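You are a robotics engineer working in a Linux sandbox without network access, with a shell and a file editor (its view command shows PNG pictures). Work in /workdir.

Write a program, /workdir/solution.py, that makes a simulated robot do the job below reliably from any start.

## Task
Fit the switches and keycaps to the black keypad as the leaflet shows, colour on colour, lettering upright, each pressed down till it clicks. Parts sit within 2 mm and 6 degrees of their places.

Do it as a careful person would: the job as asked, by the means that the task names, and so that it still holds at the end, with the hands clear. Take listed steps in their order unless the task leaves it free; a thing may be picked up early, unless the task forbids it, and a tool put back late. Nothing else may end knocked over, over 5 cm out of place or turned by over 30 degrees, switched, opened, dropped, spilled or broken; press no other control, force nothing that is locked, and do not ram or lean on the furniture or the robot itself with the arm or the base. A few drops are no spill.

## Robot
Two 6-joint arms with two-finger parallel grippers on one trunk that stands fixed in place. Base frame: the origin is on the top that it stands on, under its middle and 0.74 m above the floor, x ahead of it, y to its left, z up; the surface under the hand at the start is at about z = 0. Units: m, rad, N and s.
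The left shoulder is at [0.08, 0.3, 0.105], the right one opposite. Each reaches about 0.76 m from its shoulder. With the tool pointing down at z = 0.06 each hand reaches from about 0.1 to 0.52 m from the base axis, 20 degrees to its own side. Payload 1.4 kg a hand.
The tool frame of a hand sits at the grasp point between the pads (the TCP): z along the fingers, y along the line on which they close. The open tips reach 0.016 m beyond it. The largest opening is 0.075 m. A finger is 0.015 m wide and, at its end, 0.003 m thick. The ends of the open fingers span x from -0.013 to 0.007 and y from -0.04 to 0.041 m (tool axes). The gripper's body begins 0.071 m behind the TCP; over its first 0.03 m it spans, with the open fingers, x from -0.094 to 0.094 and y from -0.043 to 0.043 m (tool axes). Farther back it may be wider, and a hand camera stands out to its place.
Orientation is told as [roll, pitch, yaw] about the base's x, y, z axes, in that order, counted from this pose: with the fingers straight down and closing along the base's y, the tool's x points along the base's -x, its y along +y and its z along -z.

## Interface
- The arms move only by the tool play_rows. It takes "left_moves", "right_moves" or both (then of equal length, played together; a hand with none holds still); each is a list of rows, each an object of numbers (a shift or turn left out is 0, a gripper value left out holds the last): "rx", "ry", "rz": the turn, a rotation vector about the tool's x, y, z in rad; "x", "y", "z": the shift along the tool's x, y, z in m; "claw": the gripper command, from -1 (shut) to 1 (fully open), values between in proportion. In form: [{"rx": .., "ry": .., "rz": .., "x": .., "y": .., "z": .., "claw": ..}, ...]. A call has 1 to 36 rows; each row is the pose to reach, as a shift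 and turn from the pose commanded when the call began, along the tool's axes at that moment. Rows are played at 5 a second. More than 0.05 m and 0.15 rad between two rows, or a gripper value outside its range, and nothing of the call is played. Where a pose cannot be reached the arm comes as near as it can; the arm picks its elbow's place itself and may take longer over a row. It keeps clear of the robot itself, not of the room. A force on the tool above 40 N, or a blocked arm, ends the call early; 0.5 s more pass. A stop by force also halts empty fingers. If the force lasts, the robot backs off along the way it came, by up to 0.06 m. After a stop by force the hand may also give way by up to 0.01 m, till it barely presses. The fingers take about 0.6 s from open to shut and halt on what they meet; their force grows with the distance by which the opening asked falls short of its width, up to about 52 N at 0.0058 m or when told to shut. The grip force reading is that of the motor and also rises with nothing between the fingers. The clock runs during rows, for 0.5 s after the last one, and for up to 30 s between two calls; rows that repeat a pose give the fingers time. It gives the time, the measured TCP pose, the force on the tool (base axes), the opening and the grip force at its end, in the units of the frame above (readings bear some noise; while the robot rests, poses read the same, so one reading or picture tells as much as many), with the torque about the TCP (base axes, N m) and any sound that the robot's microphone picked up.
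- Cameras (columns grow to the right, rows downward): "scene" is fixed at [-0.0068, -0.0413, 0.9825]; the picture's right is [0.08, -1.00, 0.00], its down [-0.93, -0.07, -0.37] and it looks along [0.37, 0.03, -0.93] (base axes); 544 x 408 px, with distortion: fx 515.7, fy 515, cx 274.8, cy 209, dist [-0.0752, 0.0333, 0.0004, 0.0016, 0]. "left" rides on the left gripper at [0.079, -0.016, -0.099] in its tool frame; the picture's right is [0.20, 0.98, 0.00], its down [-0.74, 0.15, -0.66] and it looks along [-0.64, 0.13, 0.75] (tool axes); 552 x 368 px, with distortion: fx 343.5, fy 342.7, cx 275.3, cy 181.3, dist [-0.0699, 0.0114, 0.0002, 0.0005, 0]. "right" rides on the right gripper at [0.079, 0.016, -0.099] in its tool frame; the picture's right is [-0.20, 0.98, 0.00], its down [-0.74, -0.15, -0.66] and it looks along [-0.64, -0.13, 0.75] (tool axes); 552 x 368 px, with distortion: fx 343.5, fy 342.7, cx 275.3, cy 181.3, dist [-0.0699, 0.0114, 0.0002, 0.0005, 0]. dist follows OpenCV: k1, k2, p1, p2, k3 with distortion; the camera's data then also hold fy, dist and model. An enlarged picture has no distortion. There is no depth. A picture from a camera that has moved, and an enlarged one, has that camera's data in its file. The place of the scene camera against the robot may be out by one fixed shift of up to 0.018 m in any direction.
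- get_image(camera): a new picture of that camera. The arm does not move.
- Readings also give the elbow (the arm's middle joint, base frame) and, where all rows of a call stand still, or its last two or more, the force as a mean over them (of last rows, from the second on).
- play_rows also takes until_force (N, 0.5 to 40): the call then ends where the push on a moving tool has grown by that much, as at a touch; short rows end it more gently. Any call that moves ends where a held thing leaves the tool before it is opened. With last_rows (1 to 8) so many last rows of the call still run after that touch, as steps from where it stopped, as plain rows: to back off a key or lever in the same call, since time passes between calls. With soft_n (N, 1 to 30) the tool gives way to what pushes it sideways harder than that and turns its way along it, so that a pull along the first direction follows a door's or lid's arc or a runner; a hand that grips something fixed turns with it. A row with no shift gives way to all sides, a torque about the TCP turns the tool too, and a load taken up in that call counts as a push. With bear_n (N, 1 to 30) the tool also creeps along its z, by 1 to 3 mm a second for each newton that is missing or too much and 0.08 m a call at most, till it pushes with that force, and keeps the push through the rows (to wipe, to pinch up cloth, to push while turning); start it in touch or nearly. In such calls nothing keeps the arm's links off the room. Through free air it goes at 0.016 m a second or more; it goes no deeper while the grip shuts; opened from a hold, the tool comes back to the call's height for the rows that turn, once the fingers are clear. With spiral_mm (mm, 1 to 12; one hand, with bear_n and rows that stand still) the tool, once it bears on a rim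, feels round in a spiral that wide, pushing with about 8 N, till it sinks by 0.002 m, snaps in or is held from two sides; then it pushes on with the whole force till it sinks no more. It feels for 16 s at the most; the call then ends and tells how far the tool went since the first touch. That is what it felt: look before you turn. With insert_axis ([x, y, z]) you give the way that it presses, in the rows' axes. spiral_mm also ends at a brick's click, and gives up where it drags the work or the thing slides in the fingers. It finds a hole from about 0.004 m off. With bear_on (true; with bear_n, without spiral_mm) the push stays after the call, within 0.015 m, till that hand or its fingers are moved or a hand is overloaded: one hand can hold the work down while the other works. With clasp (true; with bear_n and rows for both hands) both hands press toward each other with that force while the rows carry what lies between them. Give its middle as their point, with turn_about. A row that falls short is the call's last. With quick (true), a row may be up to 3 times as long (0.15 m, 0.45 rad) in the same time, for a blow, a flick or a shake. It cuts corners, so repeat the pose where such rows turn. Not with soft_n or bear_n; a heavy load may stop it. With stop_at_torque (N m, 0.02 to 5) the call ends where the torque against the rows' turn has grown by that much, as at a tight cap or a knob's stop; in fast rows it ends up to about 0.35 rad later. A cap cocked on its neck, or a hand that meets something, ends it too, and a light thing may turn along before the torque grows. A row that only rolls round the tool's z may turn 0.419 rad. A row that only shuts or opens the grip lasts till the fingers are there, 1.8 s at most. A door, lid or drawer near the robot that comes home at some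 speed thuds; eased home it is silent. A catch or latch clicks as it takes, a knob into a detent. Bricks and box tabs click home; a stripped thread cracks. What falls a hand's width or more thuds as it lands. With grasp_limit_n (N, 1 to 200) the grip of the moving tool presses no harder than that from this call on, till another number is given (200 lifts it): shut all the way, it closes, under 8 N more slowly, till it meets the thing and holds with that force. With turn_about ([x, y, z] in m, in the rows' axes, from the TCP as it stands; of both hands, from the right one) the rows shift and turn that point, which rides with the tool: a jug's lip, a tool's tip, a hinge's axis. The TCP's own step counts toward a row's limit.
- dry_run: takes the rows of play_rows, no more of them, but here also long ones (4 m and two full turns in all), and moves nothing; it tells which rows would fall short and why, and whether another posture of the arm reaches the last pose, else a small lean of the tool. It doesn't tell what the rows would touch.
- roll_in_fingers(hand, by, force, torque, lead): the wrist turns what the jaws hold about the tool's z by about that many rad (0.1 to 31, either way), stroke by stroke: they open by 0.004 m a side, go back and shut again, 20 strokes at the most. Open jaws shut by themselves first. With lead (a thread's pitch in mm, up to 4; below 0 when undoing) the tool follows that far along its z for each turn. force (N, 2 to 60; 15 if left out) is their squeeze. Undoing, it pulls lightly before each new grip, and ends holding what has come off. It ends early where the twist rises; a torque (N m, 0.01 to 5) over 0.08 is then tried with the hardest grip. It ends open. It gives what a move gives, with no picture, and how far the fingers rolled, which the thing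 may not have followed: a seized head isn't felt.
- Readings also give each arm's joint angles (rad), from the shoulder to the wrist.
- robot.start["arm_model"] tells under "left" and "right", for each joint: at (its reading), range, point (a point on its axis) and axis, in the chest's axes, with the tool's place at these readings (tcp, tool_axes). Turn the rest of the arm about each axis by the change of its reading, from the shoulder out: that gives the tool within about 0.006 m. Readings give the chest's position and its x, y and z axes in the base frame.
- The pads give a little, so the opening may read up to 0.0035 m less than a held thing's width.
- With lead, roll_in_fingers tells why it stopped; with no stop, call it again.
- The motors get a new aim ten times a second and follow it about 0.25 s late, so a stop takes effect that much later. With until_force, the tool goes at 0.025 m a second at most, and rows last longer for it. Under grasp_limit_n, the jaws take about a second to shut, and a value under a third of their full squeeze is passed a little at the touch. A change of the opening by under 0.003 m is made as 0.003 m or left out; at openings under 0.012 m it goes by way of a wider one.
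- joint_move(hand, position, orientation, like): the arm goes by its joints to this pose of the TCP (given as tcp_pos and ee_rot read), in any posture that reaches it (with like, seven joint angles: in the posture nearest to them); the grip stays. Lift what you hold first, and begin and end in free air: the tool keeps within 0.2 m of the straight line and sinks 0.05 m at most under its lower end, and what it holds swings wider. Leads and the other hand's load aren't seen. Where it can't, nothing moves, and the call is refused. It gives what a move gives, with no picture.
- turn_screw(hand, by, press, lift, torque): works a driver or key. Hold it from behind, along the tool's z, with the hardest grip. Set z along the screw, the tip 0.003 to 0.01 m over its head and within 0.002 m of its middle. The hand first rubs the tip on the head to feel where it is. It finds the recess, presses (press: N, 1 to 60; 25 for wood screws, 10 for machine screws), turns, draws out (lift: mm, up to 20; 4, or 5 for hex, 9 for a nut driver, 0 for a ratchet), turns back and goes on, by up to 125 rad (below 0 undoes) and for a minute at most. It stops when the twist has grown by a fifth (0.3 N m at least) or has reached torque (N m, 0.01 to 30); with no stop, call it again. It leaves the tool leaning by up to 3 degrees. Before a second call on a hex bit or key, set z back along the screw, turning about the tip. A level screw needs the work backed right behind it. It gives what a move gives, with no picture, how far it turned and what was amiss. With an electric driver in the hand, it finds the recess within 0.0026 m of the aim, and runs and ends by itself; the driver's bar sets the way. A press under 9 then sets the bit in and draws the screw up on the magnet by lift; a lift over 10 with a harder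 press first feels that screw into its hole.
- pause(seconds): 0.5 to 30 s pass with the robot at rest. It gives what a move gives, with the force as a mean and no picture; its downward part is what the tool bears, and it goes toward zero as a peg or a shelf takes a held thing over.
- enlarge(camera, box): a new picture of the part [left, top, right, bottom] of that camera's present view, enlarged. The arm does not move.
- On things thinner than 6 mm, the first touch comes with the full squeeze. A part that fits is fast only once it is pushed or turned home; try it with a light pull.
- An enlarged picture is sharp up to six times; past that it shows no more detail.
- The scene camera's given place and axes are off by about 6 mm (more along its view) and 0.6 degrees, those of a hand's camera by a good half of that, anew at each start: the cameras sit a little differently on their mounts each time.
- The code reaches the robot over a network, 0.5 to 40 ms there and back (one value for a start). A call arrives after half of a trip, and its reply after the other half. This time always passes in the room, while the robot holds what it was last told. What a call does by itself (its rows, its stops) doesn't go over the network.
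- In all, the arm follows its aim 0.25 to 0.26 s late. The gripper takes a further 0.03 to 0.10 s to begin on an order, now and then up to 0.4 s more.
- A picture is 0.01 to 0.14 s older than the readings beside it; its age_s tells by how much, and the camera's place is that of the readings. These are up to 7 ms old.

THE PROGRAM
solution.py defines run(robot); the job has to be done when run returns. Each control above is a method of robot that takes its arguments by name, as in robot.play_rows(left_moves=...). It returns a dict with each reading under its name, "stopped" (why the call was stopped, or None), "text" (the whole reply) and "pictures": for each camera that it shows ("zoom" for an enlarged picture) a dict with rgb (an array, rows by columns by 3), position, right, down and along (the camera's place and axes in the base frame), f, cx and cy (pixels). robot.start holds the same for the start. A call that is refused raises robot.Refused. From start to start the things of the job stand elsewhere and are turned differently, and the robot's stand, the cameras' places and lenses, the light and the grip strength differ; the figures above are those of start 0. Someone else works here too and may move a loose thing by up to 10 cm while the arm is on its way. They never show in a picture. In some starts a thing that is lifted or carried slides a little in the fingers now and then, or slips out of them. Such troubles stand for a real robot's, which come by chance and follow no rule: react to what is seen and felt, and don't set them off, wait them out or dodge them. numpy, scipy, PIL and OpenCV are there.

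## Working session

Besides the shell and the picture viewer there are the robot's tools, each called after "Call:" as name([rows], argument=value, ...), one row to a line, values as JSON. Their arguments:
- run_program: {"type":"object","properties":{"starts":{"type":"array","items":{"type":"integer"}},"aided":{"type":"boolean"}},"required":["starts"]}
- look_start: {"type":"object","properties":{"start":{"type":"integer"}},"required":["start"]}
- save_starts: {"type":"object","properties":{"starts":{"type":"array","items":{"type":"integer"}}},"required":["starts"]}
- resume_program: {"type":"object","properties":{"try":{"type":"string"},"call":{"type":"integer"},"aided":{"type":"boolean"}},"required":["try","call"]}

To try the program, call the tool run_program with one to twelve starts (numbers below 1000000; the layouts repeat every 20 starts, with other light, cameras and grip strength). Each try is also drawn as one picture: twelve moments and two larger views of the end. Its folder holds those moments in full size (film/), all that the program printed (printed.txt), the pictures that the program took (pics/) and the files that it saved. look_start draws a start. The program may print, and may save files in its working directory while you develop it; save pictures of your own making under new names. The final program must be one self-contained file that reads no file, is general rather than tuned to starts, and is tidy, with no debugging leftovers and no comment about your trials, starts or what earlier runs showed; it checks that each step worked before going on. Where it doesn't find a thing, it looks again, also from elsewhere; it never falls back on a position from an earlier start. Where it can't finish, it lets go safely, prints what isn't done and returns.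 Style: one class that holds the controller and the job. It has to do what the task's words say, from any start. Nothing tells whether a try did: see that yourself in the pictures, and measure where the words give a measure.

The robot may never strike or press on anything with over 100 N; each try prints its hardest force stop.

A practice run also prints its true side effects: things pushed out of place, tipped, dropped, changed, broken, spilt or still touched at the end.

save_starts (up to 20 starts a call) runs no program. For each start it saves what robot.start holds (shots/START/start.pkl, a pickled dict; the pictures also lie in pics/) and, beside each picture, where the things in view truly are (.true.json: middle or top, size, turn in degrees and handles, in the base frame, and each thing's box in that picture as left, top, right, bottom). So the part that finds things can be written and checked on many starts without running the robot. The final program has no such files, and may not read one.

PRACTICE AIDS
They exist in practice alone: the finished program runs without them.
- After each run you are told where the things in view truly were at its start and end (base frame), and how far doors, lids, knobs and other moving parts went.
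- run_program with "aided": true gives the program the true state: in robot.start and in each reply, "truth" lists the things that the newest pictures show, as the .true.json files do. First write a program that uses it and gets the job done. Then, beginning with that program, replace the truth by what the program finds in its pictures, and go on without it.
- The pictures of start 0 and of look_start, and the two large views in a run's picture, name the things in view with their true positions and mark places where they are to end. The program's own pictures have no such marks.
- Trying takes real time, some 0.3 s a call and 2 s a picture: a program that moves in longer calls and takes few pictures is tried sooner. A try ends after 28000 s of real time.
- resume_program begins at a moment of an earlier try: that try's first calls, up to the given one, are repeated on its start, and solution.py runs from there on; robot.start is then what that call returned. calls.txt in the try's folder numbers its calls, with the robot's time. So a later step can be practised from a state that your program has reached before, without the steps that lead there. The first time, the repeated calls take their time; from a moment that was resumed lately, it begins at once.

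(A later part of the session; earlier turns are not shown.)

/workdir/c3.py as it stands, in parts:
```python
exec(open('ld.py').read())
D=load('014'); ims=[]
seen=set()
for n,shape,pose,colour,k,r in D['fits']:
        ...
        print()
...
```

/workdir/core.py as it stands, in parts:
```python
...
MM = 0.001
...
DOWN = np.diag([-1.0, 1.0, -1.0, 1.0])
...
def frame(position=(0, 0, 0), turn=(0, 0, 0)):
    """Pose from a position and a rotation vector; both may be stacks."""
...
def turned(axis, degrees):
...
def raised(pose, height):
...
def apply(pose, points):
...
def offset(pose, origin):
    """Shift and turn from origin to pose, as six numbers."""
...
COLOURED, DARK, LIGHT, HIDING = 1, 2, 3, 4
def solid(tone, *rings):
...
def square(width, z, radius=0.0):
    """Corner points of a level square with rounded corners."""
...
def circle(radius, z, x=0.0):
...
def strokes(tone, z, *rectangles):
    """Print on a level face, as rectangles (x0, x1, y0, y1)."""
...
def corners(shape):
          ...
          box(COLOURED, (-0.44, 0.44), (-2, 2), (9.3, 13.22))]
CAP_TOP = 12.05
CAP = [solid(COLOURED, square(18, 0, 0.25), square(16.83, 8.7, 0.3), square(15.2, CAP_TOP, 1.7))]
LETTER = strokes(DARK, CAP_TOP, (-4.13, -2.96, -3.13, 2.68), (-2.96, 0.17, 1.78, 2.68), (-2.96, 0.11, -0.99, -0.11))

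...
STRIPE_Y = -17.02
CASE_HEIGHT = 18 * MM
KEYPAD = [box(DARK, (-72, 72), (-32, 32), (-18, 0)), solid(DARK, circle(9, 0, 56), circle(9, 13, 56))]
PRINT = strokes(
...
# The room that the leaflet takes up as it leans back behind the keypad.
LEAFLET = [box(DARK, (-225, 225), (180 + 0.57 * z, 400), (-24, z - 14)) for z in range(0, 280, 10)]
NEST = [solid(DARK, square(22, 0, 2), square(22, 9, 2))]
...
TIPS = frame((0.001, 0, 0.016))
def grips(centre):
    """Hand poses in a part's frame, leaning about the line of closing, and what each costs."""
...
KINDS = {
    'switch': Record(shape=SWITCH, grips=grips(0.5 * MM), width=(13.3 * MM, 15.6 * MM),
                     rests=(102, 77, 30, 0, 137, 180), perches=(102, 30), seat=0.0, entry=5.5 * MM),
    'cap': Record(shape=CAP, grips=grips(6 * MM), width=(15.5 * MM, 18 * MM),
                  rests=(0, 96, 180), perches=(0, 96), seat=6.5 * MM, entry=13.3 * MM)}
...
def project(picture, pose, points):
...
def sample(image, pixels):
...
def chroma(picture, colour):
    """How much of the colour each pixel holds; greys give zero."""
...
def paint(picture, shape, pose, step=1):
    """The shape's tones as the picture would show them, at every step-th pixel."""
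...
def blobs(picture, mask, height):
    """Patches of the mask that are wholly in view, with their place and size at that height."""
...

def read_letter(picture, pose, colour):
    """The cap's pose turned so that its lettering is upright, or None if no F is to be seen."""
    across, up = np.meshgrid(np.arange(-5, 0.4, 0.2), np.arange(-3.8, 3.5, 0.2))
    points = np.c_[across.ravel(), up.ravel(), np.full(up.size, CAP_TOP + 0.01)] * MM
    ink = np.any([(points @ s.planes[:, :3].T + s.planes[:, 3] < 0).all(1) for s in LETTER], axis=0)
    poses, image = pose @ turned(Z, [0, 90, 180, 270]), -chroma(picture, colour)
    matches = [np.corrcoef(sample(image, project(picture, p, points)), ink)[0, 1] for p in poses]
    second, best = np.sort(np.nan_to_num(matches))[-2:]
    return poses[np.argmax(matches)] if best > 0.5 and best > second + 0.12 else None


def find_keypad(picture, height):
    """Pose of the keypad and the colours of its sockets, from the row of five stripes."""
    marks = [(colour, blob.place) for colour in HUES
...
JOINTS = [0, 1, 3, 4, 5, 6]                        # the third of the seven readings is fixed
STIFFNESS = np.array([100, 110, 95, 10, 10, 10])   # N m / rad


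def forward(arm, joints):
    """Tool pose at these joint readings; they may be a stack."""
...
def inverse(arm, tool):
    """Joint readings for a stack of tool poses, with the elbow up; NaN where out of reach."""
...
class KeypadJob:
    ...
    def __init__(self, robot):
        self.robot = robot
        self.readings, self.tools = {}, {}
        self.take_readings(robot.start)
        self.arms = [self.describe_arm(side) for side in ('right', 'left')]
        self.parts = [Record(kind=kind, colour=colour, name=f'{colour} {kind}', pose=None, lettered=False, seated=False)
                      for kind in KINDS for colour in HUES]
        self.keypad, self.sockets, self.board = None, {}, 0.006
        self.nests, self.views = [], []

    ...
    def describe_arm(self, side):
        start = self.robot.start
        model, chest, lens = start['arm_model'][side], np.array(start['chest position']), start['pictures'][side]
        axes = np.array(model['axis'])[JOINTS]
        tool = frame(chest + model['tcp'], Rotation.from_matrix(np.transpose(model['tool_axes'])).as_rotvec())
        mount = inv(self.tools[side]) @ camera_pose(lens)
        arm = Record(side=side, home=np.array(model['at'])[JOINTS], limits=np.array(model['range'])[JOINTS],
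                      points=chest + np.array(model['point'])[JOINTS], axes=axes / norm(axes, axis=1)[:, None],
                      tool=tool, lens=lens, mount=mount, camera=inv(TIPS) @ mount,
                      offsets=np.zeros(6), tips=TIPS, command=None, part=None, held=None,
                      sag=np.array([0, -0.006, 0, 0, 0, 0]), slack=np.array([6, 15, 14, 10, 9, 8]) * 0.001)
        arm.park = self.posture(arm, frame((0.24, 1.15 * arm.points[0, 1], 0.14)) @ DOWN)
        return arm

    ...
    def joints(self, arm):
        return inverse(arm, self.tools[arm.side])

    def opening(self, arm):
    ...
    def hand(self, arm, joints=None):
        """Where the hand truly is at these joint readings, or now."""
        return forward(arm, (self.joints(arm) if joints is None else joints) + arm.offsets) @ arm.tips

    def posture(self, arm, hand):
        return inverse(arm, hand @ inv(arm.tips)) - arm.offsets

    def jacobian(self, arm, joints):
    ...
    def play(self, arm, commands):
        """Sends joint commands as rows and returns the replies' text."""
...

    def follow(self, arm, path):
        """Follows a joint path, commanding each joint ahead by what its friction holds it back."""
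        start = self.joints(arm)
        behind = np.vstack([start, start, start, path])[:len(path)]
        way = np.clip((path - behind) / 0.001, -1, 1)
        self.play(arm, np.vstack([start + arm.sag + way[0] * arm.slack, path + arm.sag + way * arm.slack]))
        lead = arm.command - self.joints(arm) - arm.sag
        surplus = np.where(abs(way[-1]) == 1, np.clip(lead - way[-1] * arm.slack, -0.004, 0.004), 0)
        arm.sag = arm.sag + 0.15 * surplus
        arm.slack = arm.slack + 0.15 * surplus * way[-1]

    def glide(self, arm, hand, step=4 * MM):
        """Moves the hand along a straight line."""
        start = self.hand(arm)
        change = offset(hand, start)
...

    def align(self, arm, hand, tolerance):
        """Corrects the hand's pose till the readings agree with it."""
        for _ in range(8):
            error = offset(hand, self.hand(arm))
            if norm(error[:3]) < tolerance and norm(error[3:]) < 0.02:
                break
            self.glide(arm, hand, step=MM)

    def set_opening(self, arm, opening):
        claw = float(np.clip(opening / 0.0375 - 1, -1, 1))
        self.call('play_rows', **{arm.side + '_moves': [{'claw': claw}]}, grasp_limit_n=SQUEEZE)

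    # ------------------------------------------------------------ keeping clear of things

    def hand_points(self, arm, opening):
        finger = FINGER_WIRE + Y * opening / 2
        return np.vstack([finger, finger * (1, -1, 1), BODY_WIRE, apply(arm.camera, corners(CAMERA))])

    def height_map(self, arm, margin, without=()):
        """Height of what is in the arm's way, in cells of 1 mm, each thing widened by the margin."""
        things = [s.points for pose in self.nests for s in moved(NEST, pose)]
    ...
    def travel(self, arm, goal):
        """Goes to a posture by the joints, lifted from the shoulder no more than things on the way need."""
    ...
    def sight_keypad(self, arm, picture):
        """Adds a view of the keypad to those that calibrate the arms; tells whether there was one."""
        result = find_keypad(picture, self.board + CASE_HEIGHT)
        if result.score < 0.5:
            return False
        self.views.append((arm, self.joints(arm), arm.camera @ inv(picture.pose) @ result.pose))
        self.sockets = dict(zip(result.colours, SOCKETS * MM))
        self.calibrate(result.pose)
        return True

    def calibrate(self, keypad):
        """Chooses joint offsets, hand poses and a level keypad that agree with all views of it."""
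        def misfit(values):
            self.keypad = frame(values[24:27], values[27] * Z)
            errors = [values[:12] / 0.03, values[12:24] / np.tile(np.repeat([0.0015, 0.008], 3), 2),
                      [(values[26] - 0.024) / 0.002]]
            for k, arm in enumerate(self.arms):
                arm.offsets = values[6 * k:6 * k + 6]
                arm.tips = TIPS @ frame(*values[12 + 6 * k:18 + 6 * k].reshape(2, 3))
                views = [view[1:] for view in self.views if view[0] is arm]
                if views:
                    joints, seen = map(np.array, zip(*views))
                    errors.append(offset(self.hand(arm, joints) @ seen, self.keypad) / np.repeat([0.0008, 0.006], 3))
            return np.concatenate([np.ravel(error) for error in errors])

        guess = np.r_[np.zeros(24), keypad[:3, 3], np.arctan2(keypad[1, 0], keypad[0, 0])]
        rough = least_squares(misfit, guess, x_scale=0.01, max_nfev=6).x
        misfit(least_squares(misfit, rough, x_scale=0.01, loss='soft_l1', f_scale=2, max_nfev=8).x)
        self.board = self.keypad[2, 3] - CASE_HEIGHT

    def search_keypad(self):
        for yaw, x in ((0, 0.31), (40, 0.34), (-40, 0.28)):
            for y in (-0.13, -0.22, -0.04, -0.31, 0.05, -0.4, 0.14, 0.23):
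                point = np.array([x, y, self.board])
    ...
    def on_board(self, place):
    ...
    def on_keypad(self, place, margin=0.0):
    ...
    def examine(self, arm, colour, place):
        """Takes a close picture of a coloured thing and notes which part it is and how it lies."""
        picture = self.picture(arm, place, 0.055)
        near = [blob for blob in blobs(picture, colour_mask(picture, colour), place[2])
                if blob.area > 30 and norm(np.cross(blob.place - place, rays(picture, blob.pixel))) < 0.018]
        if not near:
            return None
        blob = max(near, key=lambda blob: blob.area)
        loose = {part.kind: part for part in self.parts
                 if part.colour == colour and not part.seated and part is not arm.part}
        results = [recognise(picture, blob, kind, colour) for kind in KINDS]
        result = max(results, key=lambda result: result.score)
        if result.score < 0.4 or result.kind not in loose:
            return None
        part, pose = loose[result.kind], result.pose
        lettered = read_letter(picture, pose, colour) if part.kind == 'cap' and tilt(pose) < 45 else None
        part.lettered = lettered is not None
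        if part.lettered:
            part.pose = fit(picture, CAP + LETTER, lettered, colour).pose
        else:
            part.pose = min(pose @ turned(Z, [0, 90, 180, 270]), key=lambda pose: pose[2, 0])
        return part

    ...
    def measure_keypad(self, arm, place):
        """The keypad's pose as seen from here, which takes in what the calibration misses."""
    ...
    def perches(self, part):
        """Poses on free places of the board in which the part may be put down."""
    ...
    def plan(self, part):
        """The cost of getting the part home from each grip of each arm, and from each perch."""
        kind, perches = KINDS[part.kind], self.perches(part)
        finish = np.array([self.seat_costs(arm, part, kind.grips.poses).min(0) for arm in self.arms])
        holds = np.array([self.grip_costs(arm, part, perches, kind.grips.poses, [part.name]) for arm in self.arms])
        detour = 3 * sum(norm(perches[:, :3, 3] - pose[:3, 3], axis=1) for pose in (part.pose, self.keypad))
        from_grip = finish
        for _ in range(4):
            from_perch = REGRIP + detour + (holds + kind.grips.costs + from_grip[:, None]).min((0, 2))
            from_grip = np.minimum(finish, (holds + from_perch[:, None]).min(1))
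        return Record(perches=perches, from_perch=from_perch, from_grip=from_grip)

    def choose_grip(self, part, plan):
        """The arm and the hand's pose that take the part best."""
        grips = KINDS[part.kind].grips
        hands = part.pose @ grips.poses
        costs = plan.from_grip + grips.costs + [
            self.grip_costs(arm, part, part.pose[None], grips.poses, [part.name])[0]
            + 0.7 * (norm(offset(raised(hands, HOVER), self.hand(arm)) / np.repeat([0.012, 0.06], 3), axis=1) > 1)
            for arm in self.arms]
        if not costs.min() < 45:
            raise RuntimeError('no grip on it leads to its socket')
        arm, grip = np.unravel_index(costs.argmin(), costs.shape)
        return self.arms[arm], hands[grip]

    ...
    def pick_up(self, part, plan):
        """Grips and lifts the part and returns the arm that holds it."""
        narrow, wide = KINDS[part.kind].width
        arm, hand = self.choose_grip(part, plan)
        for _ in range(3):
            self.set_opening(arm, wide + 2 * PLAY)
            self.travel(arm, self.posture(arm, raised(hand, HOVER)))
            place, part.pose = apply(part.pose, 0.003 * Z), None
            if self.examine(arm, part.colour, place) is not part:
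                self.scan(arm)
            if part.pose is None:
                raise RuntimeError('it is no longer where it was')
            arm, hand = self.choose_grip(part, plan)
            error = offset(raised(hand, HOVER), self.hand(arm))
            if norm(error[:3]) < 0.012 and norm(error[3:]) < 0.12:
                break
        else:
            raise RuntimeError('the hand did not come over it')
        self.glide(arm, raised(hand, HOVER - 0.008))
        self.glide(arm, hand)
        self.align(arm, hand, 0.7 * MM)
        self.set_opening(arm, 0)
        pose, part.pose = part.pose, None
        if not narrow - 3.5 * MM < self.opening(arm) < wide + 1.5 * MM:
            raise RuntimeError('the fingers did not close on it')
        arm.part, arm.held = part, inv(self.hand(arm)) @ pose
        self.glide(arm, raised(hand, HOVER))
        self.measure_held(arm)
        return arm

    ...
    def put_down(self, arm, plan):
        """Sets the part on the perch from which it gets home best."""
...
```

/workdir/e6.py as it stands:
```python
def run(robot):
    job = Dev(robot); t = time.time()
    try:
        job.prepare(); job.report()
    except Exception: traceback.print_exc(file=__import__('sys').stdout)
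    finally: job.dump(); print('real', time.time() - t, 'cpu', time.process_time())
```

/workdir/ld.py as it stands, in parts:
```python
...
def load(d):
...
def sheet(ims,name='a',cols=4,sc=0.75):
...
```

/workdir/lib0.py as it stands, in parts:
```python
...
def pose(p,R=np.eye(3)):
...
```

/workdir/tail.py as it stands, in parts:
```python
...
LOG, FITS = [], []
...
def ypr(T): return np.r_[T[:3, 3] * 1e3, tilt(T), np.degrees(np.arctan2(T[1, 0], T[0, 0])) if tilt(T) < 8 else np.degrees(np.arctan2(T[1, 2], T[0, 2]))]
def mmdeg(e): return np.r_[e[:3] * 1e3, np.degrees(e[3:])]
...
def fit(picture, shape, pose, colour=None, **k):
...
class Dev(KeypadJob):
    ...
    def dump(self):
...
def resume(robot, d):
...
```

```bash
cd /workdir && export OMP_NUM_THREADS=1 OPENBLAS_NUM_THREADS=1 && cp core.py core_v1.py && python3 - <<'E'
import re
s=open('core.py').read()
def rep(a,b,n=1):
    global s
    assert s.count(a)>=1,a
    s=s.replace(a,b)
def method(name,new):
    global s
    m=re.search(r'\n    def %s\(.*?(?=\n\n    (def |# ---|@static)|\n\n\n|\Z)'%name,s,re.S); assert m,name
    s=s[:m.start()]+'\n'+new.strip('\n')+s[m.end():]
def function(name,new):
    global s
    m=re.search(r'\ndef %s\(.*?(?=\n\n\n)'%name,s,re.S); assert m,name
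    s=s[:m.start()]+'\n'+new.strip('\n')+s[m.end():]
rep("""CAP_TOP = 12.05
CAP = [solid(COLOURED, square(18, 0, 0.25), square(16.83, 8.7, 0.3), square(15.2, CAP_TOP, 1.7))]
LETTER = strokes(DARK, CAP_TOP, (-4.13, -2.96, -3.13, 2.68), (-2.96, 0.17, 1.78, 2.68), (-2.96, 0.11, -0.99, -0.11))""",
"""CAP_TOP = 11.97
CAP = [solid(COLOURED, square(17.87, 0, 0.25), square(16.71, 8.64, 0.3), square(15.09, CAP_TOP, 1.7))]
LETTER = strokes(DARK, CAP_TOP, (-4.1, -2.94, -3.11, 2.66), (-2.94, 0.17, 1.77, 2.66), (-2.94, 0.11, -0.98, -0.11))""")
rep("CASE_HEIGHT = 18 * MM","CASE_HEIGHT = 20.2 * MM")
rep("(-32, 32), (-18, 0)), solid(DARK, circle(9, 0, 56), circle(9, 13, 56))]","(-32, 32), (-20, 0)), solid(DARK, circle(9, 0, 56), circle(9, 12, 56))]")
rep("(-24, z - 14))","(-26, z - 16))")
function('read_letter','''
def read_letter(picture, pose, colour):
    """The cap's pose turned so that its lettering is upright, or None if no F is to be seen."""
    across, up = np.meshgrid(np.arange(-5, 0.5, 0.25), np.arange(-4, 3.5, 0.25))
    points = np.c_[across.ravel(), up.ravel(), np.full(up.size, CAP_TOP + 0.01)] * MM
    ink = np.any([(points @ s.planes[:, :3].T + s.planes[:, 3] < 0).all(1) for s in LETTER], axis=0)
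    shifts = np.array([(x, y, 0) for x in range(-3, 4) for y in range(-3, 4)])[:, None] * 0.3 * MM
    poses, image = pose @ turned(Z, [0, 90, 180, 270]), -chroma(picture, colour)
    matches = [np.corrcoef(ink, sample(image, project(picture, p, points + shifts)) + 1e-6 * ink)[0, 1:].max()
               for p in poses]
    second, best = np.sort(matches)[-2:]
    return poses[np.argmax(matches)] if best > 0.6 and best > second + 0.15 else None
''')
rep("""STIFFNESS = np.array([100, 110, 95, 10, 10, 10])   # N m / rad
""","""STIFFNESS = np.array([100, 110, 95, 10, 10, 10])   # N m / rad
BACKLASH = np.array([3.3, 1.3, 0.7, 1.8, 2.4, 2.2]) * 0.001
""")
rep("""offsets=np.zeros(6), tips=TIPS, command=None, part=None, held=None,
                      sag=np.array([0, -0.006, 0, 0, 0, 0]), slack=np.array([6, 15, 14, 10, 9, 8]) * 0.001)""",
"""base=np.eye(4), offsets=np.zeros(6), tips=TIPS, command=None, way=np.zeros(6), part=None, held=None,
                      sag=np.array([0, -0.002, 0, 0, 0, 0]), slack=np.array([7, 20, 17, 13, 11, 11]) * 0.001)""")
rep("return inverse(arm, self.tools[arm.side])","return inverse(arm, self.tools[arm.side]) - arm.way * BACKLASH")
rep("return forward(arm, (self.joints(arm) if","return arm.base @ forward(arm, (self.joints(arm) if")
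rep("return inverse(arm, hand @ inv(arm.tips)) - arm.offsets","return inverse(arm, inv(arm.base) @ hand @ inv(arm.tips)) - arm.offsets")
method('follow','''
    def follow(self, arm, path):
        """Follows a joint path, each joint commanded ahead by what friction holds it back, and eases off."""
        path, commands = np.vstack([self.joints(arm), path]), []
        for step, joints in zip(np.diff(path, axis=0), path[1:]):
            moving = abs(step) > 1e-4
            arm.way = np.where(moving, np.sign(step), arm.way)
            commands.append(joints + arm.sag + arm.way * arm.slack * np.where(moving, 1, 0.5))
        rest = path[-1] + arm.sag + 0.5 * arm.way * arm.slack
        self.play(arm, [commands[0] + path[0] - path[1]] + commands + 4 * commands[-1:] + [rest])
        ran = moving & ((path[-1] - path[-6:][0]) * arm.way > 0.009)
        miss = ran * np.clip(path[-1] - self.joints(arm), -0.005, 0.005)
        arm.sag, arm.slack = arm.sag + 0.2 * miss, arm.slack + 0.2 * miss * arm.way
''')
method('align','''
    def align(self, arm, hand, tolerance):
        """Corrects the hand's pose till the readings agree with it.

        A joint that sticks cannot make a small step. So few joints are used, and each backs off
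        upward and takes a new run at its aim.
        """
        scale = np.r_[tolerance, tolerance, 0.9 * MM, np.full(3, 0.025)]
        choices = np.array(list(np.ndindex(*[2] * 6))[1:])
        for _ in range(10):
            joints, error = self.joints(arm), offset(hand, self.hand(arm)) / scale
            if norm(error) < 1.2:
                break
            effect = self.jacobian(arm, joints) / scale[:, None]
            steps = np.linalg.pinv(effect * choices[:, None]) @ error
            costs = norm(error - steps @ effect.T, axis=1) ** 2 + choices @ (0.002 * norm(effect, axis=0)) ** 2
            aim = joints + steps[costs.argmin()]
            back = aim + choices[costs.argmin()] * np.where(effect[2] < 0, -0.014, 0.014)
            self.follow(arm, np.vstack([np.linspace([joints], back, 3)[1:, 0], back, np.linspace(back, aim, 5)]))
''')
method('calibrate','''
    def calibrate(self, keypad):
        """Chooses each arm's joint offsets, stand and hand pose, and a level keypad, to agree with all views."""
        spread = np.r_[np.full(6, 0.03), np.repeat([0.0015, 0.008], 3), np.repeat([0.0015, 0.012], 3)]

        def misfit(values):
            self.keypad = frame(values[:3], values[3] * Z)
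            errors = [(values[2] - 0.026) / 0.003]
            for arm, own in zip(self.arms, values[4:].reshape(2, -1)):
                arm.offsets, arm.tips = own[:6], TIPS @ frame(own[6:9], own[9:12])
                arm.base = frame(arm.points[0] + own[12:15], own[15:]) @ frame(-arm.points[0])
                errors.append(own / spread)
                views = [view[1:] for view in self.views if view[0] is arm]
                if views:
                    joints, seen = map(np.array, zip(*views))
                    errors.append(offset(self.hand(arm, joints) @ seen, self.keypad) / np.repeat([0.0006, 0.005], 3))
            return np.concatenate([np.ravel(error) for error in errors])

        guess = np.r_[keypad[:3, 3], np.arctan2(keypad[1, 0], keypad[0, 0]), np.zeros(2 * len(spread))]
        rough = least_squares(misfit, guess, x_scale=0.01, max_nfev=6).x
        misfit(least_squares(misfit, rough, x_scale=0.01, loss='soft_l1', f_scale=2, max_nfev=8).x)
        self.board = self.keypad[2, 3] - CASE_HEIGHT
''')
open('core.py','w').write(s)
E
cat > edit.py <<'E'
import re
class Src:
    def __init__(s,f='core.py'): s.f=f; s.s=open(f).read()
    def rep(s,a,b):
        assert s.s.count(a)==1,(s.s.count(a),a); s.s=s.s.replace(a,b)
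    def method(s,name,new):
        m=re.search(r'\n    def %s\(.*?(?=\n\n    (def |# ---|@static)|\n\n\n|\n*\Z)'%name,s.s,re.S); assert m,name
        s.s=s.s[:m.start()]+('\n'+new.strip('\n') if new else '')+s.s[m.end()+(0 if new else 1):]
    def function(s,name,new):
        m=re.search(r'\ndef %s\(.*?(?=\n\n\n|\n*\Z)'%name,s.s,re.S); assert m,name
        s.s=s.s[:m.start()]+'\n'+new.strip('\n')+s.s[m.end():]
    def save(s): open(s.f,'w').write(s.s)
E
python3 c3.py | grep -c ' L '; cat > c8.py <<'E'
exec(open('ld.py').read())
D=load('014'); job=Dev.__new__(Dev); vars(job).update(D['state']); job.board-=0.002
ims=[]
for n,picture in D['pics'].items():
    if picture.f>400 or n<50: continue
    ground = cv2.morphologyEx(cv2.blur(picture.value, (3, 3)), cv2.MORPH_CLOSE, np.ones((51, 51), np.uint8))
    dark = cv2.morphologyEx(np.uint8(picture.value < 0.8 * ground), cv2.MORPH_OPEN, np.ones((2, 2), np.uint8))
    im=np.clip(picture.rgb[...,::-1],0,255).astype(np.uint8).copy()
    for blob in blobs(picture, dark, job.board + 0.005):
        if not blob.cut and 220 < blob.area < 1300 and job.on_board(blob.place) and not job.on_keypad(blob.place):
            guess = frame(blob.place - 0.005 * Z - job.keypad[:3, 3]) @ job.keypad
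            dr=paint(picture,NEST,guess)>0
            iou=(dr&blob.mask).sum()/(dr|blob.mask).sum(); cover=(dr&(dark>0)).sum()/dr.sum()
            true=min(norm(x[:2,3]-blob.place[:2]) for x in job.nests)<0.012
            print(n,apply(inv(job.keypad),blob.place)[:2]*1e3,'area %.0f iou %.2f cover %.2f'%(blob.area,iou,cover),true)
            im[blob.mask]=(0,255,0) if true else (0,0,255)
    ims.append(im)
sheet(ims,cols=3,sc=0.9)
E
python3 c8.py
```

```text
5
53 [-257.54   14.43] area 821 iou 0.49 cover 0.83 False
53 [-210.97   23.29] area 537 iou 0.87 cover 0.93 False
53 [-206.64   82.13] area 255 iou 0.45 cover 0.46 False
53 [-175.89  141.52] area 543 iou 0.27 cover 0.44 False
62 [-173.74  -26.2 ] area 766 iou 0.51 cover 0.81 True
62 [-227.79  -31.45] area 580 iou 0.85 cover 0.94 True
62 [-150.97   26.02] area 583 iou 0.87 cover 0.96 True
62 [-43.3   65.48] area 263 iou 0.46 cover 0.47 False
62 [-202.56   28.15] area 566 iou 0.80 cover 0.92 True
62 [-18.71 127.95] area 806 iou 0.38 cover 0.73 False
62 [-195.64  141.1 ] area 1069 iou 0.16 cover 0.43 False
75 [-226.9   -27.53] area 551 iou 0.94 cover 0.96 True
75 [-168.1   -17.73] area 968 iou 0.29 cover 0.62 False
75 [-249.16   24.98] area 735 iou 0.45 cover 0.73 True
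75 [-201.17   34.15] area 532 iou 0.90 cover 0.94 True
75 [-150.5    31.98] area 621 iou 0.76 cover 0.94 True
75 [-205.66  124.32] area 637 iou 0.14 cover 0.28 False
75 [205.58 133.56] area 544 iou 0.57 cover 0.77 False
81 [-172.56  -25.14] area 554 iou 0.93 cover 0.96 True
81 [-150.15   24.7 ] area 870 iou 0.39 cover 0.73 True
81 [-198.86   36.77] area 522 iou 0.93 cover 0.95 True
81 [-193.33   99.42] area 240 iou 0.43 cover 0.44 False
81 [-229.57  152.04] area 274 iou 0.32 cover 0.38 False
81 [196.12 136.7 ] area 549 iou 0.62 cover 0.80 False
87 [390.46  28.97] area 1243 iou 0.41 cover 1.00 False
91 [183.33  68.34] area 281 iou 0.29 cover 0.34 False
91 [408.3   40.79] area 340 iou 0.55 cover 0.58 False
```

View /workdir/v/a.png

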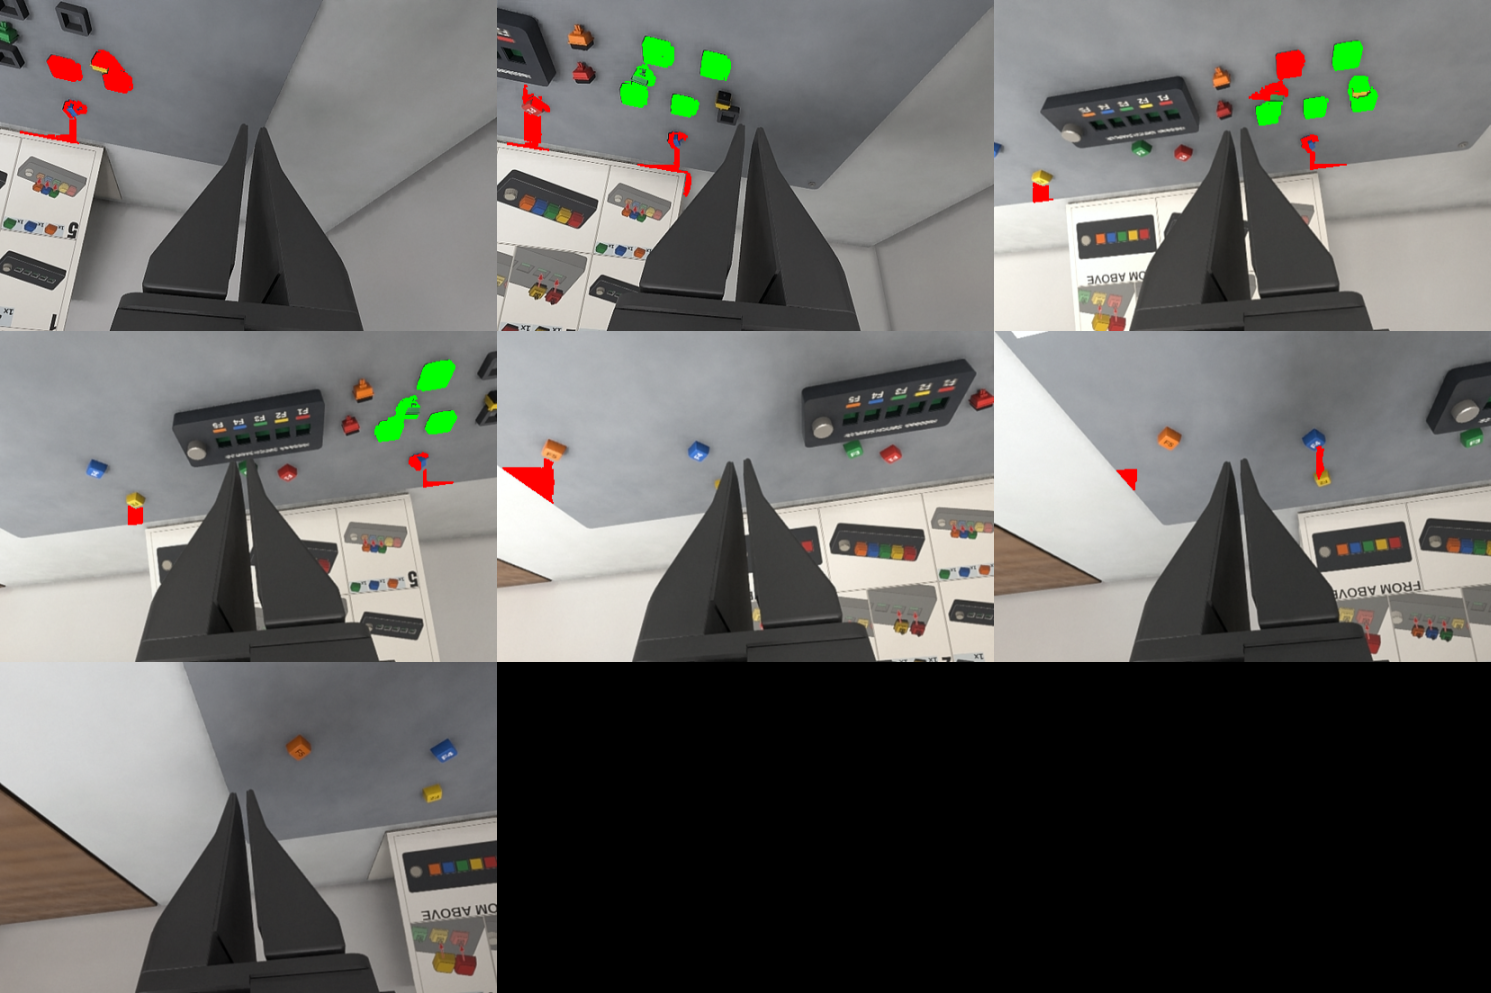

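```bash
cd /workdir && export OMP_NUM_THREADS=1 OPENBLAS_NUM_THREADS=1 && python3 - <<'E'
exec(open('edit.py').read()); S=Src()
S.rep("""        ground = cv2.morphologyEx(cv2.blur(picture.value, (3, 3)), cv2.MORPH_CLOSE, np.ones((51, 51), np.uint8))
        dark = cv2.morphologyEx(np.uint8(picture.value < 0.8 * ground), cv2.MORPH_OPEN, np.ones((2, 2), np.uint8))
""","""        ground = cv2.medianBlur(np.uint8(picture.value.clip(0, 255)), 91)
        dark = (picture.value < 0.85 * ground) & (picture.rgb.min(2) > 0.6 * picture.value)
        dark = cv2.morphologyEx(np.uint8(dark), cv2.MORPH_OPEN, np.ones((2, 2), np.uint8))
""")
S.rep("""name=f'{colour} {kind}', pose=None, lettered=False, seated=False)""","""name=f'{colour} {kind}', pose=None, seen=None,
                             lettered=False, seated=False)""")
S.rep("""            part.pose = fit(picture, CAP + LETTER, lettered, colour).pose
        else:
            part.pose = min(pose @ turned(Z, [0, 90, 180, 270]), key=lambda pose: pose[2, 0])
        return part""","""            part.seen = fit(picture, CAP + LETTER, lettered, colour).pose
        else:
            part.seen = min(pose @ turned(Z, [0, 90, 180, 270]), key=lambda pose: pose[2, 0])
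        gap = apply(part.seen, corners(KINDS[part.kind].shape))[:, 2].min() - self.board
        part.pose = raised(part.seen, -gap * (gap < 4 * MM))
        return part""")
S.rep("hands = part.pose @ grips.poses","hands = part.seen @ grips.poses")
S.rep("pose, part.pose = part.pose, None\n        if not narrow","part.pose = None\n        if not narrow")
S.rep("arm.part, arm.held = part, inv(self.hand(arm)) @ pose","arm.part, arm.held = part, inv(self.hand(arm)) @ part.seen")
S.rep("""        detour = 3 * sum(norm(perches[:, :3, 3] - pose[:3, 3], axis=1) for pose in (part.pose, self.keypad))""","""        detour = 3 * sum(norm(perches[:, :3, 3] - pose[:3, 3], axis=1) for pose in (part.seen, self.keypad))""")
S.save()
E
sed -i 's/ground = cv2.morphologyEx.*/ground = cv2.medianBlur(np.uint8(picture.value.clip(0, 255)), 91)/; s/np.uint8(picture.value < 0.8 \* ground)/np.uint8((picture.value < 0.85 * ground) \& (picture.rgb.min(2) > 0.6 * picture.value))/' c8.py; python3 c8.py
cat >> tail.py <<'E'
def now(job): return '%4.0fs #%-3d' % (job.readings.get('time_s', 0), len(LOG))
def trace(name, after):
    plain = getattr(KeypadJob, name)
    def wrapped(self, *a, **k):
        n = len(LOG); r = plain(self, *a, **k); print(now(self), name, after(self, r, len(LOG) - n, *a)); return r
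    setattr(Dev, name, wrapped)
def held(H):
    G = inv(H); return 'at %s lean %.0f side %.1f' % ((H[:3, 3] * 1e3).round(1), np.degrees(np.arctan2(H[0, 2], -H[2, 2])), np.degrees(np.arcsin(H[1, 2])))
def truth(job, part):
    t = [t for t in LOG[-1]['reply'].get('truth', []) if t['name'] == part.name.replace('switch', 'key switch').replace('cap', 'keycap')]
    return 'TRUE %s yaw %s tilt %s' % (t[0]['centre'], t[0]['yaw'], t[0]['tilt']) if t else ''
trace('align', lambda s, r, n, arm, hand, tol: '%d tries, left %s' % (n, mmdeg(offset(hand, s.hand(arm))).round(1)))
trace('examine', lambda s, r, n, arm, c, place: '%s %s' % (c, None) if r is None else '%s %s gap %.1f %s %s' % (r.name, ypr(r.pose).round(1), (r.seen - r.pose)[2, 3] * 1e3, 'F' * r.lettered, truth(s, r)))
trace('measure_held', lambda s, r, n, arm: '%s open %.1f score %.2f %s' % (held(arm.held), s.opening(arm) * 1e3, FITS[-1][5].score, truth(s, arm.part)))
trace('measure_keypad', lambda s, r, n, arm, place: '%s score %.2f' % (mmdeg(offset(r, s.keypad)).round(1), FITS[-1][5].score))
trace('choose_grip', lambda s, r, n, part, plan: '%s %s hand tilt %.0f yaw %.0f' % (r[0].side, held(inv(r[1]) @ part.seen), np.degrees(np.arcsin(-r[1][2, 0])), np.degrees(np.arctan2(-r[1][1, 0], -r[1][0, 0]))))
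E
cat core.py tail.py e6.py > solution.py
```

```text
53 [-258.38   15.15] area 755 iou 0.45 cover 0.74 False
53 [-210.99   23.31] area 523 iou 0.84 cover 0.90 False
53 [-416.71   -6.53] area 459 iou 0.54 cover 0.64 False
62 [-176.18  -32.61] area 561 iou 0.83 cover 0.91 True
62 [-227.63  -31.87] area 569 iou 0.84 cover 0.93 True
62 [-151.06   26.92] area 552 iou 0.86 cover 0.94 True
62 [-201.93   28.5 ] area 530 iou 0.83 cover 0.91 True
62 [-411.52   -0.58] area 269 iou 0.30 cover 0.35 False
62 [-150.48  163.21] area 342 iou 0.12 cover 0.18 False
75 [-227.14  -27.73] area 560 iou 0.92 cover 0.95 True
75 [-175.08  -28.52] area 563 iou 0.87 cover 0.95 True
75 [-249.26   25.17] area 694 iou 0.39 cover 0.64 True
75 [-201.06   34.24] area 523 iou 0.91 cover 0.94 True
75 [-150.34   31.94] area 626 iou 0.76 cover 0.94 True
75 [-405.59  154.81] area 256 iou 0.43 cover 0.45 False
81 [-172.3   -25.71] area 576 iou 0.89 cover 0.96 True
81 [-148.16   32.8 ] area 652 iou 0.65 cover 0.87 True
81 [-198.85   36.82] area 523 iou 0.92 cover 0.95 True
87 [399.44 145.29] area 405 iou 0.43 cover 0.55 False
```

Call:
run_program(starts=[0], aided=true)

```text
start 0: the program ran to its end; ended at 171 s after 86 calls; force stops 0; side effects: none; picture: runs/018_start0/film.png
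truly, at the start (base frame, m): red key switch middle [0.461, -0.097, 0.013], turned 127.0 degrees; red keycap middle [0.473, -0.16, 0.012], turned -84.0 degrees; yellow key switch middle [0.432, 0.195, 0.013], turned 24.0 degrees; yellow keycap middle [0.469, -0.331, 0.012], turned 88.0 degrees; green key switch middle [0.413, 0.014, 0.013], turned -179.0 degrees; green keycap middle [0.42, -0.261, 0.012], turned -77.0 degrees; blue key switch middle [0.461, -0.22, 0.013], turned 138.0 degrees; blue keycap middle [0.347, -0.236, 0.012], turned -26.0 degrees; orange key switch middle [0.445, -0.043, 0.013], turned 119.0 degrees; orange keycap middle [0.417, -0.448, 0.012], turned 95.0 degrees; keypad case middle [0.345, -0.13, 0.022], turned -90.0 degrees; grey job board middle [0.355, -0.13, 0.008], turned -90.0 degrees; keypad leaflet middle [0.63, -0.13, 0.133], turned -90.0 degrees
truly, at the end (base frame, m): red key switch middle [0.461, -0.097, 0.013], turned 127.0 degrees; red keycap middle [0.473, -0.16, 0.012], turned -84.0 degrees; yellow key switch middle [0.432, 0.195, 0.013], turned 24.0 degrees; yellow keycap middle [0.469, -0.331, 0.012], turned 88.0 degrees; green key switch middle [0.413, 0.014, 0.013], turned -179.0 degrees; green keycap middle [0.42, -0.261, 0.012], turned -77.0 degrees; blue key switch middle [0.461, -0.22, 0.013], turned 138.0 degrees; blue keycap middle [0.347, -0.236, 0.012], turned -26.0 degrees; orange key switch middle [0.445, -0.043, 0.013], turned 119.0 degrees; orange keycap middle [0.417, -0.448, 0.012], turned 95.0 degrees; keypad case middle [0.345, -0.13, 0.022], turned -90.0 degrees; grey job board middle [0.355, -0.13, 0.008], turned -90.0 degrees
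e yellow switch [426.  184.2  14.2 101.6  23.3] gap 2.2  TRUE [0.432, 0.195, 0.013] yaw 24.0 tilt 102
 144s #62  examine red switch [ 452.3 -110.5   14.2  101.   125.7] gap 0.2  TRUE [0.461, -0.097, 0.013] yaw 127.0 tilt 102
 144s #63  examine green switch [ 409.4    3.7   14.3  101.  -179.9] gap -0.7  TRUE [0.413, 0.014, 0.013] yaw -179.0 tilt 102
 144s #64  examine orange switch [437.7 -55.5  14.2 101.4 118.6] gap 0.2  TRUE [0.445, -0.043, 0.013] yaw 119.0 tilt 102
 155s #70  examine red cap [ 460.  -170.     6.5    0.7  -85.1] gap 0.2 F TRUE [0.473, -0.16, 0.012] yaw -84.0 tilt 0
 155s #71  examine yellow cap [ 453.  -342.     6.4    0.6   86.6] gap -0.8 F TRUE [0.469, -0.331, 0.012] yaw 88.0 tilt 0
 155s #72  examine green cap [ 404.8 -270.     6.5    1.2  -77.7] gap -0.3 F TRUE [0.42, -0.261, 0.012] yaw -77.0 tilt 0
 155s #73  examine blue cap [ 331.4 -242.3    6.6    1.3  -27. ] gap 0.3 F TRUE [0.347, -0.236, 0.012] yaw -26.0 tilt 0
 155s #74  examine blue switch [ 451.5 -233.9   14.2  101.1  136.2] gap -1.6  TRUE [0.461, -0.22, 0.013] yaw 138.0 tilt 102
 160s #78  examine orange cap [ 398.9 -457.9    6.4    0.4   94.1] gap 0.8 F TRUE [0.417, -0.448, 0.012] yaw 95.0 tilt 0
right views 9 rms [0.39 0.47 0.39 0.27 0.32 0.13] off [-0.44  0.55  1.1   2.34  0.48 -3.04] tips [ 0.15 -0.88 -2.01 -0.08  0.03 -0.1 ] slack [10.58 15.53 17.95 15.27 15.65 13.21] sag [-0.38 -0.32 -2.79 -1.8   1.39  0.3 ]
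left views 8 rms [0.57 0.45 0.32 0.14 0.18 0.14] off [ 1.36  1.41 -0.27  0.79  0.6  -0.  ] tips [-1.02  0.12 -2.28 -0.12  0.01 -0.01] slack [10.39 18.97 15.61 13.3  14.63 14.2 ] sag [ 1.24 -1.32 -0.22 -1.27  1.71  0.76]
keypad [ 331.89 -137.72   26.53    0.    -91.19] ['red', 'yellow', 'green', 'blue', 'orange']
nests [[-0.2237, -0.025, -0.0182], [-0.1974, 0.0372, -0.0186], [-0.2496, 0.0371, -0.0182], [-0.1717, -0.0255, -0.0188], [-0.1457, 0.0366, -0.0191]]
red switch [ 452.33 -110.49   14.2   101.05  125.73] False
yellow switch [425.95 184.2   14.21 101.63  23.31] False
green switch [ 409.41    3.69   14.28  101.04 -179.86] False
blue switch [ 451.49 -233.93   14.22  101.12  136.18] False
orange switch [437.69 -55.5   14.2  101.36 118.62] False
red cap [ 460.03 -169.97    6.47    0.66  -85.11] True
yellow cap [ 453.02 -341.97    6.45    0.56   86.56] True
green cap [ 404.84 -269.99    6.51    1.17  -77.74] True
blue cap [ 331.4  -242.27    6.57    1.33  -27.03] True
orange cap [ 398.94 -457.88    6.41    0.43   94.14] True
real 107.36126732826233 cpu 17.294293895
```

```bash
cd /workdir && cat > e10.py <<'E'
def run(robot):
    job = resume(robot, '018'); t = time.time()
    try:
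        arm = job.arms[0]; job.set_opening(arm, 0)
        spot = frame(apply(job.keypad, (0, 0.014, 0))) @ turned(Z, 90) @ DOWN
        job.travel(arm, job.posture(arm, raised(spot, 0.02))); job.align(arm, raised(spot, 0.006), 0.5 * MM)
        K = job.measure_keypad(arm, spot[:3, 3])
        for h in (3, 1, -1, -3, -5, -8):
            job.play(arm, [job.posture(arm, raised(spot, h * MM)) + arm.sag + arm.way * arm.slack] * 4); print(h, apply(inv(K), job.hand(arm)[:3, 3]) * 1e3, job.readings['right_ft_force'])
        K = job.measure_keypad(arm, spot[:3, 3]); print(apply(inv(K), job.hand(arm)[:3, 3]) * 1e3)
        job.glide(arm, raised(spot, 0.02))
        part = job.parts[0]; t0 = time.time(); plan = job.plan(part); print('plan', time.time() - t0, plan.from_perch.min())
        arm = job.pick_up(part, plan); job.put_down(arm, plan)
    except Exception: traceback.print_exc(file=__import__('sys').stdout)
    finally: job.dump(); print('real', time.time() - t, 'cpu', time.process_time())
E
cat core.py tail.py e10.py > solution.py; tail -1 runs/018_start0/calls.txt
```

```text
86 171.4 s enlarge
```

Call:
resume_program(try="018_start0", call=86, aided=true)

```text
start 0: the program ran to its end; ended at 275 s after 43 calls; force stops 0; side effects: none; picture: runs/019_start0/film.png
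truly, at the start (base frame, m): red key switch middle [0.461, -0.097, 0.013], turned 127.0 degrees; red keycap middle [0.473, -0.16, 0.012], turned -84.0 degrees; yellow key switch middle [0.432, 0.195, 0.013], turned 24.0 degrees; yellow keycap middle [0.469, -0.331, 0.012], turned 88.0 degrees; green key switch middle [0.413, 0.014, 0.013], turned -179.0 degrees; green keycap middle [0.42, -0.261, 0.012], turned -77.0 degrees; blue key switch middle [0.461, -0.22, 0.013], turned 138.0 degrees; blue keycap middle [0.347, -0.236, 0.012], turned -26.0 degrees; orange key switch middle [0.445, -0.043, 0.013], turned 119.0 degrees; orange keycap middle [0.417, -0.448, 0.012], turned 95.0 degrees; keypad case middle [0.345, -0.13, 0.022], turned -90.0 degrees; grey job board middle [0.355, -0.13, 0.008], turned -90.0 degrees; keypad leaflet middle [0.63, -0.13, 0.133], turned -90.0 degrees
truly, at the end (base frame, m): red key switch middle [0.274, -0.079, 0.013], turned 176.0 degrees; red keycap middle [0.473, -0.16, 0.012], turned -84.0 degrees; yellow key switch middle [0.432, 0.195, 0.013], turned 24.0 degrees; yellow keycap middle [0.469, -0.331, 0.012], turned 88.0 degrees; green key switch middle [0.413, 0.014, 0.013], turned -179.0 degrees; green keycap middle [0.42, -0.261, 0.012], turned -77.0 degrees; blue key switch middle [0.461, -0.22, 0.013], turned 138.0 degrees; blue keycap middle [0.347, -0.236, 0.012], turned -26.0 degrees; orange key switch middle [0.445, -0.043, 0.013], turned 119.0 degrees; orange keycap middle [0.417, -0.448, 0.012], turned 95.0 degrees; keypad case middle [0.345, -0.13, 0.022], turned -90.0 degrees; grey job board middle [0.355, -0.13, 0.008], turned -90.0 degrees; keypad leaflet middle [0.63, -0.13, 0.133], turned -90.0 degrees
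 213s #13  align 10 tries, left [-0.5 -0.  -0.8  1.2 -1.6  0.3]
 213s #14  measure_keypad [-0.2 -1.   0.2 -0.  -0.1 -0.4] score 0.97
3 [-5.42 18.08  0.68] [1.2, 1.7, 2.4]
1 [-5.41 18.11  0.46] [1.7, 0.2, 3.9]
-1 [-5.53 18.    0.34] [1.7, 1.1, 3.9]
-3 [-5.52 18.02  0.13] [1.8, 1.0, 3.9]
-5 [-5.63 17.95  0.1 ] [1.8, 1.4, 4.7]
-8 [-5.2  18.16 -0.16] [1.4, 1.1, 7.0]
 221s #21  measure_keypad [-0.3  0.4 -0.2  0.1 -0.2 -0.2] score 0.97
[-3.47 17.42  0.21]
plan 0.5271852016448975 6.16750086196649
 224s #22  choose_grip right at [-0.5 -0.   0.2] lean 65 side 0.0 hand tilt 36 yaw -54
 234s #26  examine red switch [ 450.6 -107.1   14.2  102.   125.8] gap 0.1  TRUE [0.461, -0.097, 0.013] yaw 127.0 tilt 102
 234s #26  choose_grip right at [-0.5  0.   0.2] lean 65 side 0.0 hand tilt 37 yaw -55
 247s #30  align 2 tries, left [ 0.5 -0.2 -0.4 -0.1  0.2  0.1]
 251s #33  measure_held at [-1.5 -0.1  1.8] lean 72 side 2.0 open 14.7 score 0.76 TRUE [0.462, -0.099, 0.034] yaw 123.0 tilt 102
 256s #35  measure_held at [-1.   0.   3.4] lean 46 side -4.5 open 14.7 score 0.78 TRUE [0.27, -0.08, 0.039] yaw -167.0 tilt 95
 267s #38  align 2 tries, left [ 0.4 -0.2  0.2  0.2 -0.1 -0.1]
 275s #43  examine red cap [295.9 -91.5  15.6  95.4 179.2] gap -5.8  TRUE [0.473, -0.16, 0.012] yaw -84.0 tilt 0
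real 68.32601833343506 cpu 2.888692578
```

```bash
cd /workdir && export OMP_NUM_THREADS=1 OPENBLAS_NUM_THREADS=1 && cat > c9.py <<'E'
exec(open('ld.py').read())
D=load('019'); sheet(best(D),cols=3,sc=1)
job=Dev.__new__(Dev); vars(job).update(D['state']); arm=job.arms[0]
print(arm.limits.T)
for i,e in enumerate(D['log'][:20]):
    r=e['reply']
    if 'right_tcp_pos' in r:
        q=inverse(arm,frame(r['right_tcp_pos'],Rotation.from_euler('xyz',r['right_ee_rot']).as_rotvec())@DOWN); print(i+1,(q*1e3).round(1),((e['cmd'][0]-q)*1e3).round(1),r['right_joint angles'])
E
python3 c9.py
```

```text
[[-2.58 -1.54  0.03 -1.54  0.03 -2.06]
 [ 3.02  2.06  3.05  1.54  3.11  2.06]]
1 [-906.3  -33.7 1706.8 1248.4 1364.4 -841.9] [ -1.5   5.8 -13.7   5.1  -4.3  -4.9] [-0.906, -0.035, 0.0, 1.707, 1.248, 1.365, -0.841]
2 [-906.8  -34.2 1707.  1248.1 1363.6 -842.2] [ -1.    6.3 -13.9   5.3  -3.5  -4.6] [-0.906, -0.035, 0.0, 1.707, 1.248, 1.365, -0.841]
3 [ 637.5  332.6 1671.9 1064.3 1560.  -893.8] [-1545.4  -360.5    21.2   189.2  -199.9    47.1] [0.637, 0.333, 0.0, 1.672, 1.063, 1.56, -0.894]
4 [ 636.   376.6 1674.1 1063.2 1550.8 -892.7] [  3.5 -37.9  -8.2  -1.6  13.8  -4.1] [0.635, 0.377, 0.0, 1.674, 1.063, 1.55, -0.894]
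5 [ 637.3  376.4 1674.4 1060.4 1550.1 -905.3] [  1.9  10.  -13.6  -2.3  -2.7   7.3] [0.637, 0.377, 0.0, 1.672, 1.061, 1.552, -0.906]
6 [ 637.8  376.4 1673.7 1060.2 1551.  -895.7] [ -0.1   7.5 -10.7  -3.2  -8.  -14.5] [0.639, 0.377, 0.0, 1.672, 1.061, 1.552, -0.895]
7 [ 638.4  378.4 1670.9 1061.  1551.1 -892.2] [ 0.6  5.3 -7.5 -6.7 -6.  -6.9] [0.639, 0.377, 0.0, 1.672, 1.059, 1.552, -0.892]
8 [ 637.7  380.8 1672.8 1057.7 1553.  -878.9] [  1.8   5.7 -10.1  -3.6  -7.  -18.1] [0.637, 0.382, 0.0, 1.67, 1.059, 1.553, -0.878]
9 [ 637.8  381.  1672.2 1055.2 1552.9 -876.8] [  2.4   8.3 -12.4  -0.4  -2.4  -5.5] [0.637, 0.382, 0.0, 1.67, 1.056, 1.553, -0.876]
10 [ 637.9  381.6 1670.2 1056.1 1553.2 -885.7] [ 1.5  7.  -8.5 -4.5 -4.4  5.3] [0.639, 0.382, 0.0, 1.67, 1.056, 1.553, -0.885]
11 [ 637.4  380.3 1670.3 1063.  1552.3 -886.2] [ 2.   8.5 -9.2 -7.8 -3.7 -5.5] [0.637, 0.382, 0.0, 1.669, 1.063, 1.553, -0.885]
12 [ 637.8  381.6 1668.6 1064.7 1552.6 -881.9] [ 1.8  7.8 -9.5 -6.  -3.6 -8.3] [0.639, 0.382, 0.0, 1.669, 1.063, 1.553, -0.883]
13 [ 637.   381.6 1667.8 1064.8 1553.1 -887.7] [ 2.2  6.5 -8.6 -6.4 -5.  -1.6] [0.637, 0.382, 0.0, 1.669, 1.065, 1.553, -0.888]
15 [ 640.8  382.3 1687.8 1020.2 1551.7 -894.1] [ -1.3   7.2 -30.4  40.   -3.3   3.7] [0.641, 0.382, 0.0, 1.689, 1.019, 1.552, -0.895]
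16 [ 641.4  381.1 1690.4 1017.3 1553.  -893.5] [  3.8 -16.5  14.4 -23.  -11.8 -10.1] [0.641, 0.38, 0.0, 1.689, 1.018, 1.552, -0.895]
17 [ 641.1  379.9 1692.1 1015.4 1551.4 -893.8] [  4.2 -13.2  18.  -28.6 -10.2  -9.8] [0.641, 0.38, 0.0, 1.691, 1.018, 1.552, -0.895]
18 [ 641.4  379.4 1693.8 1013.6 1552.  -894.4] [  3.9 -10.4  21.6 -34.2 -10.8  -9.1] [0.641, 0.379, 0.0, 1.695, 1.012, 1.552, -0.895]
19 [ 642.1  377.2 1696.7 1010.6 1552.4 -894.7] [  3.3  -6.   23.8 -38.7 -11.3  -8.8] [0.641, 0.377, 0.0, 1.696, 1.011, 1.552, -0.895]
20 [ 640.   372.5 1703.7 1003.5 1551.1 -896.5] [  5.4   1.   22.  -39.1  -9.9  -7. ] [0.641, 0.372, 0.0, 1.703, 1.004, 1.552, -0.895]
```

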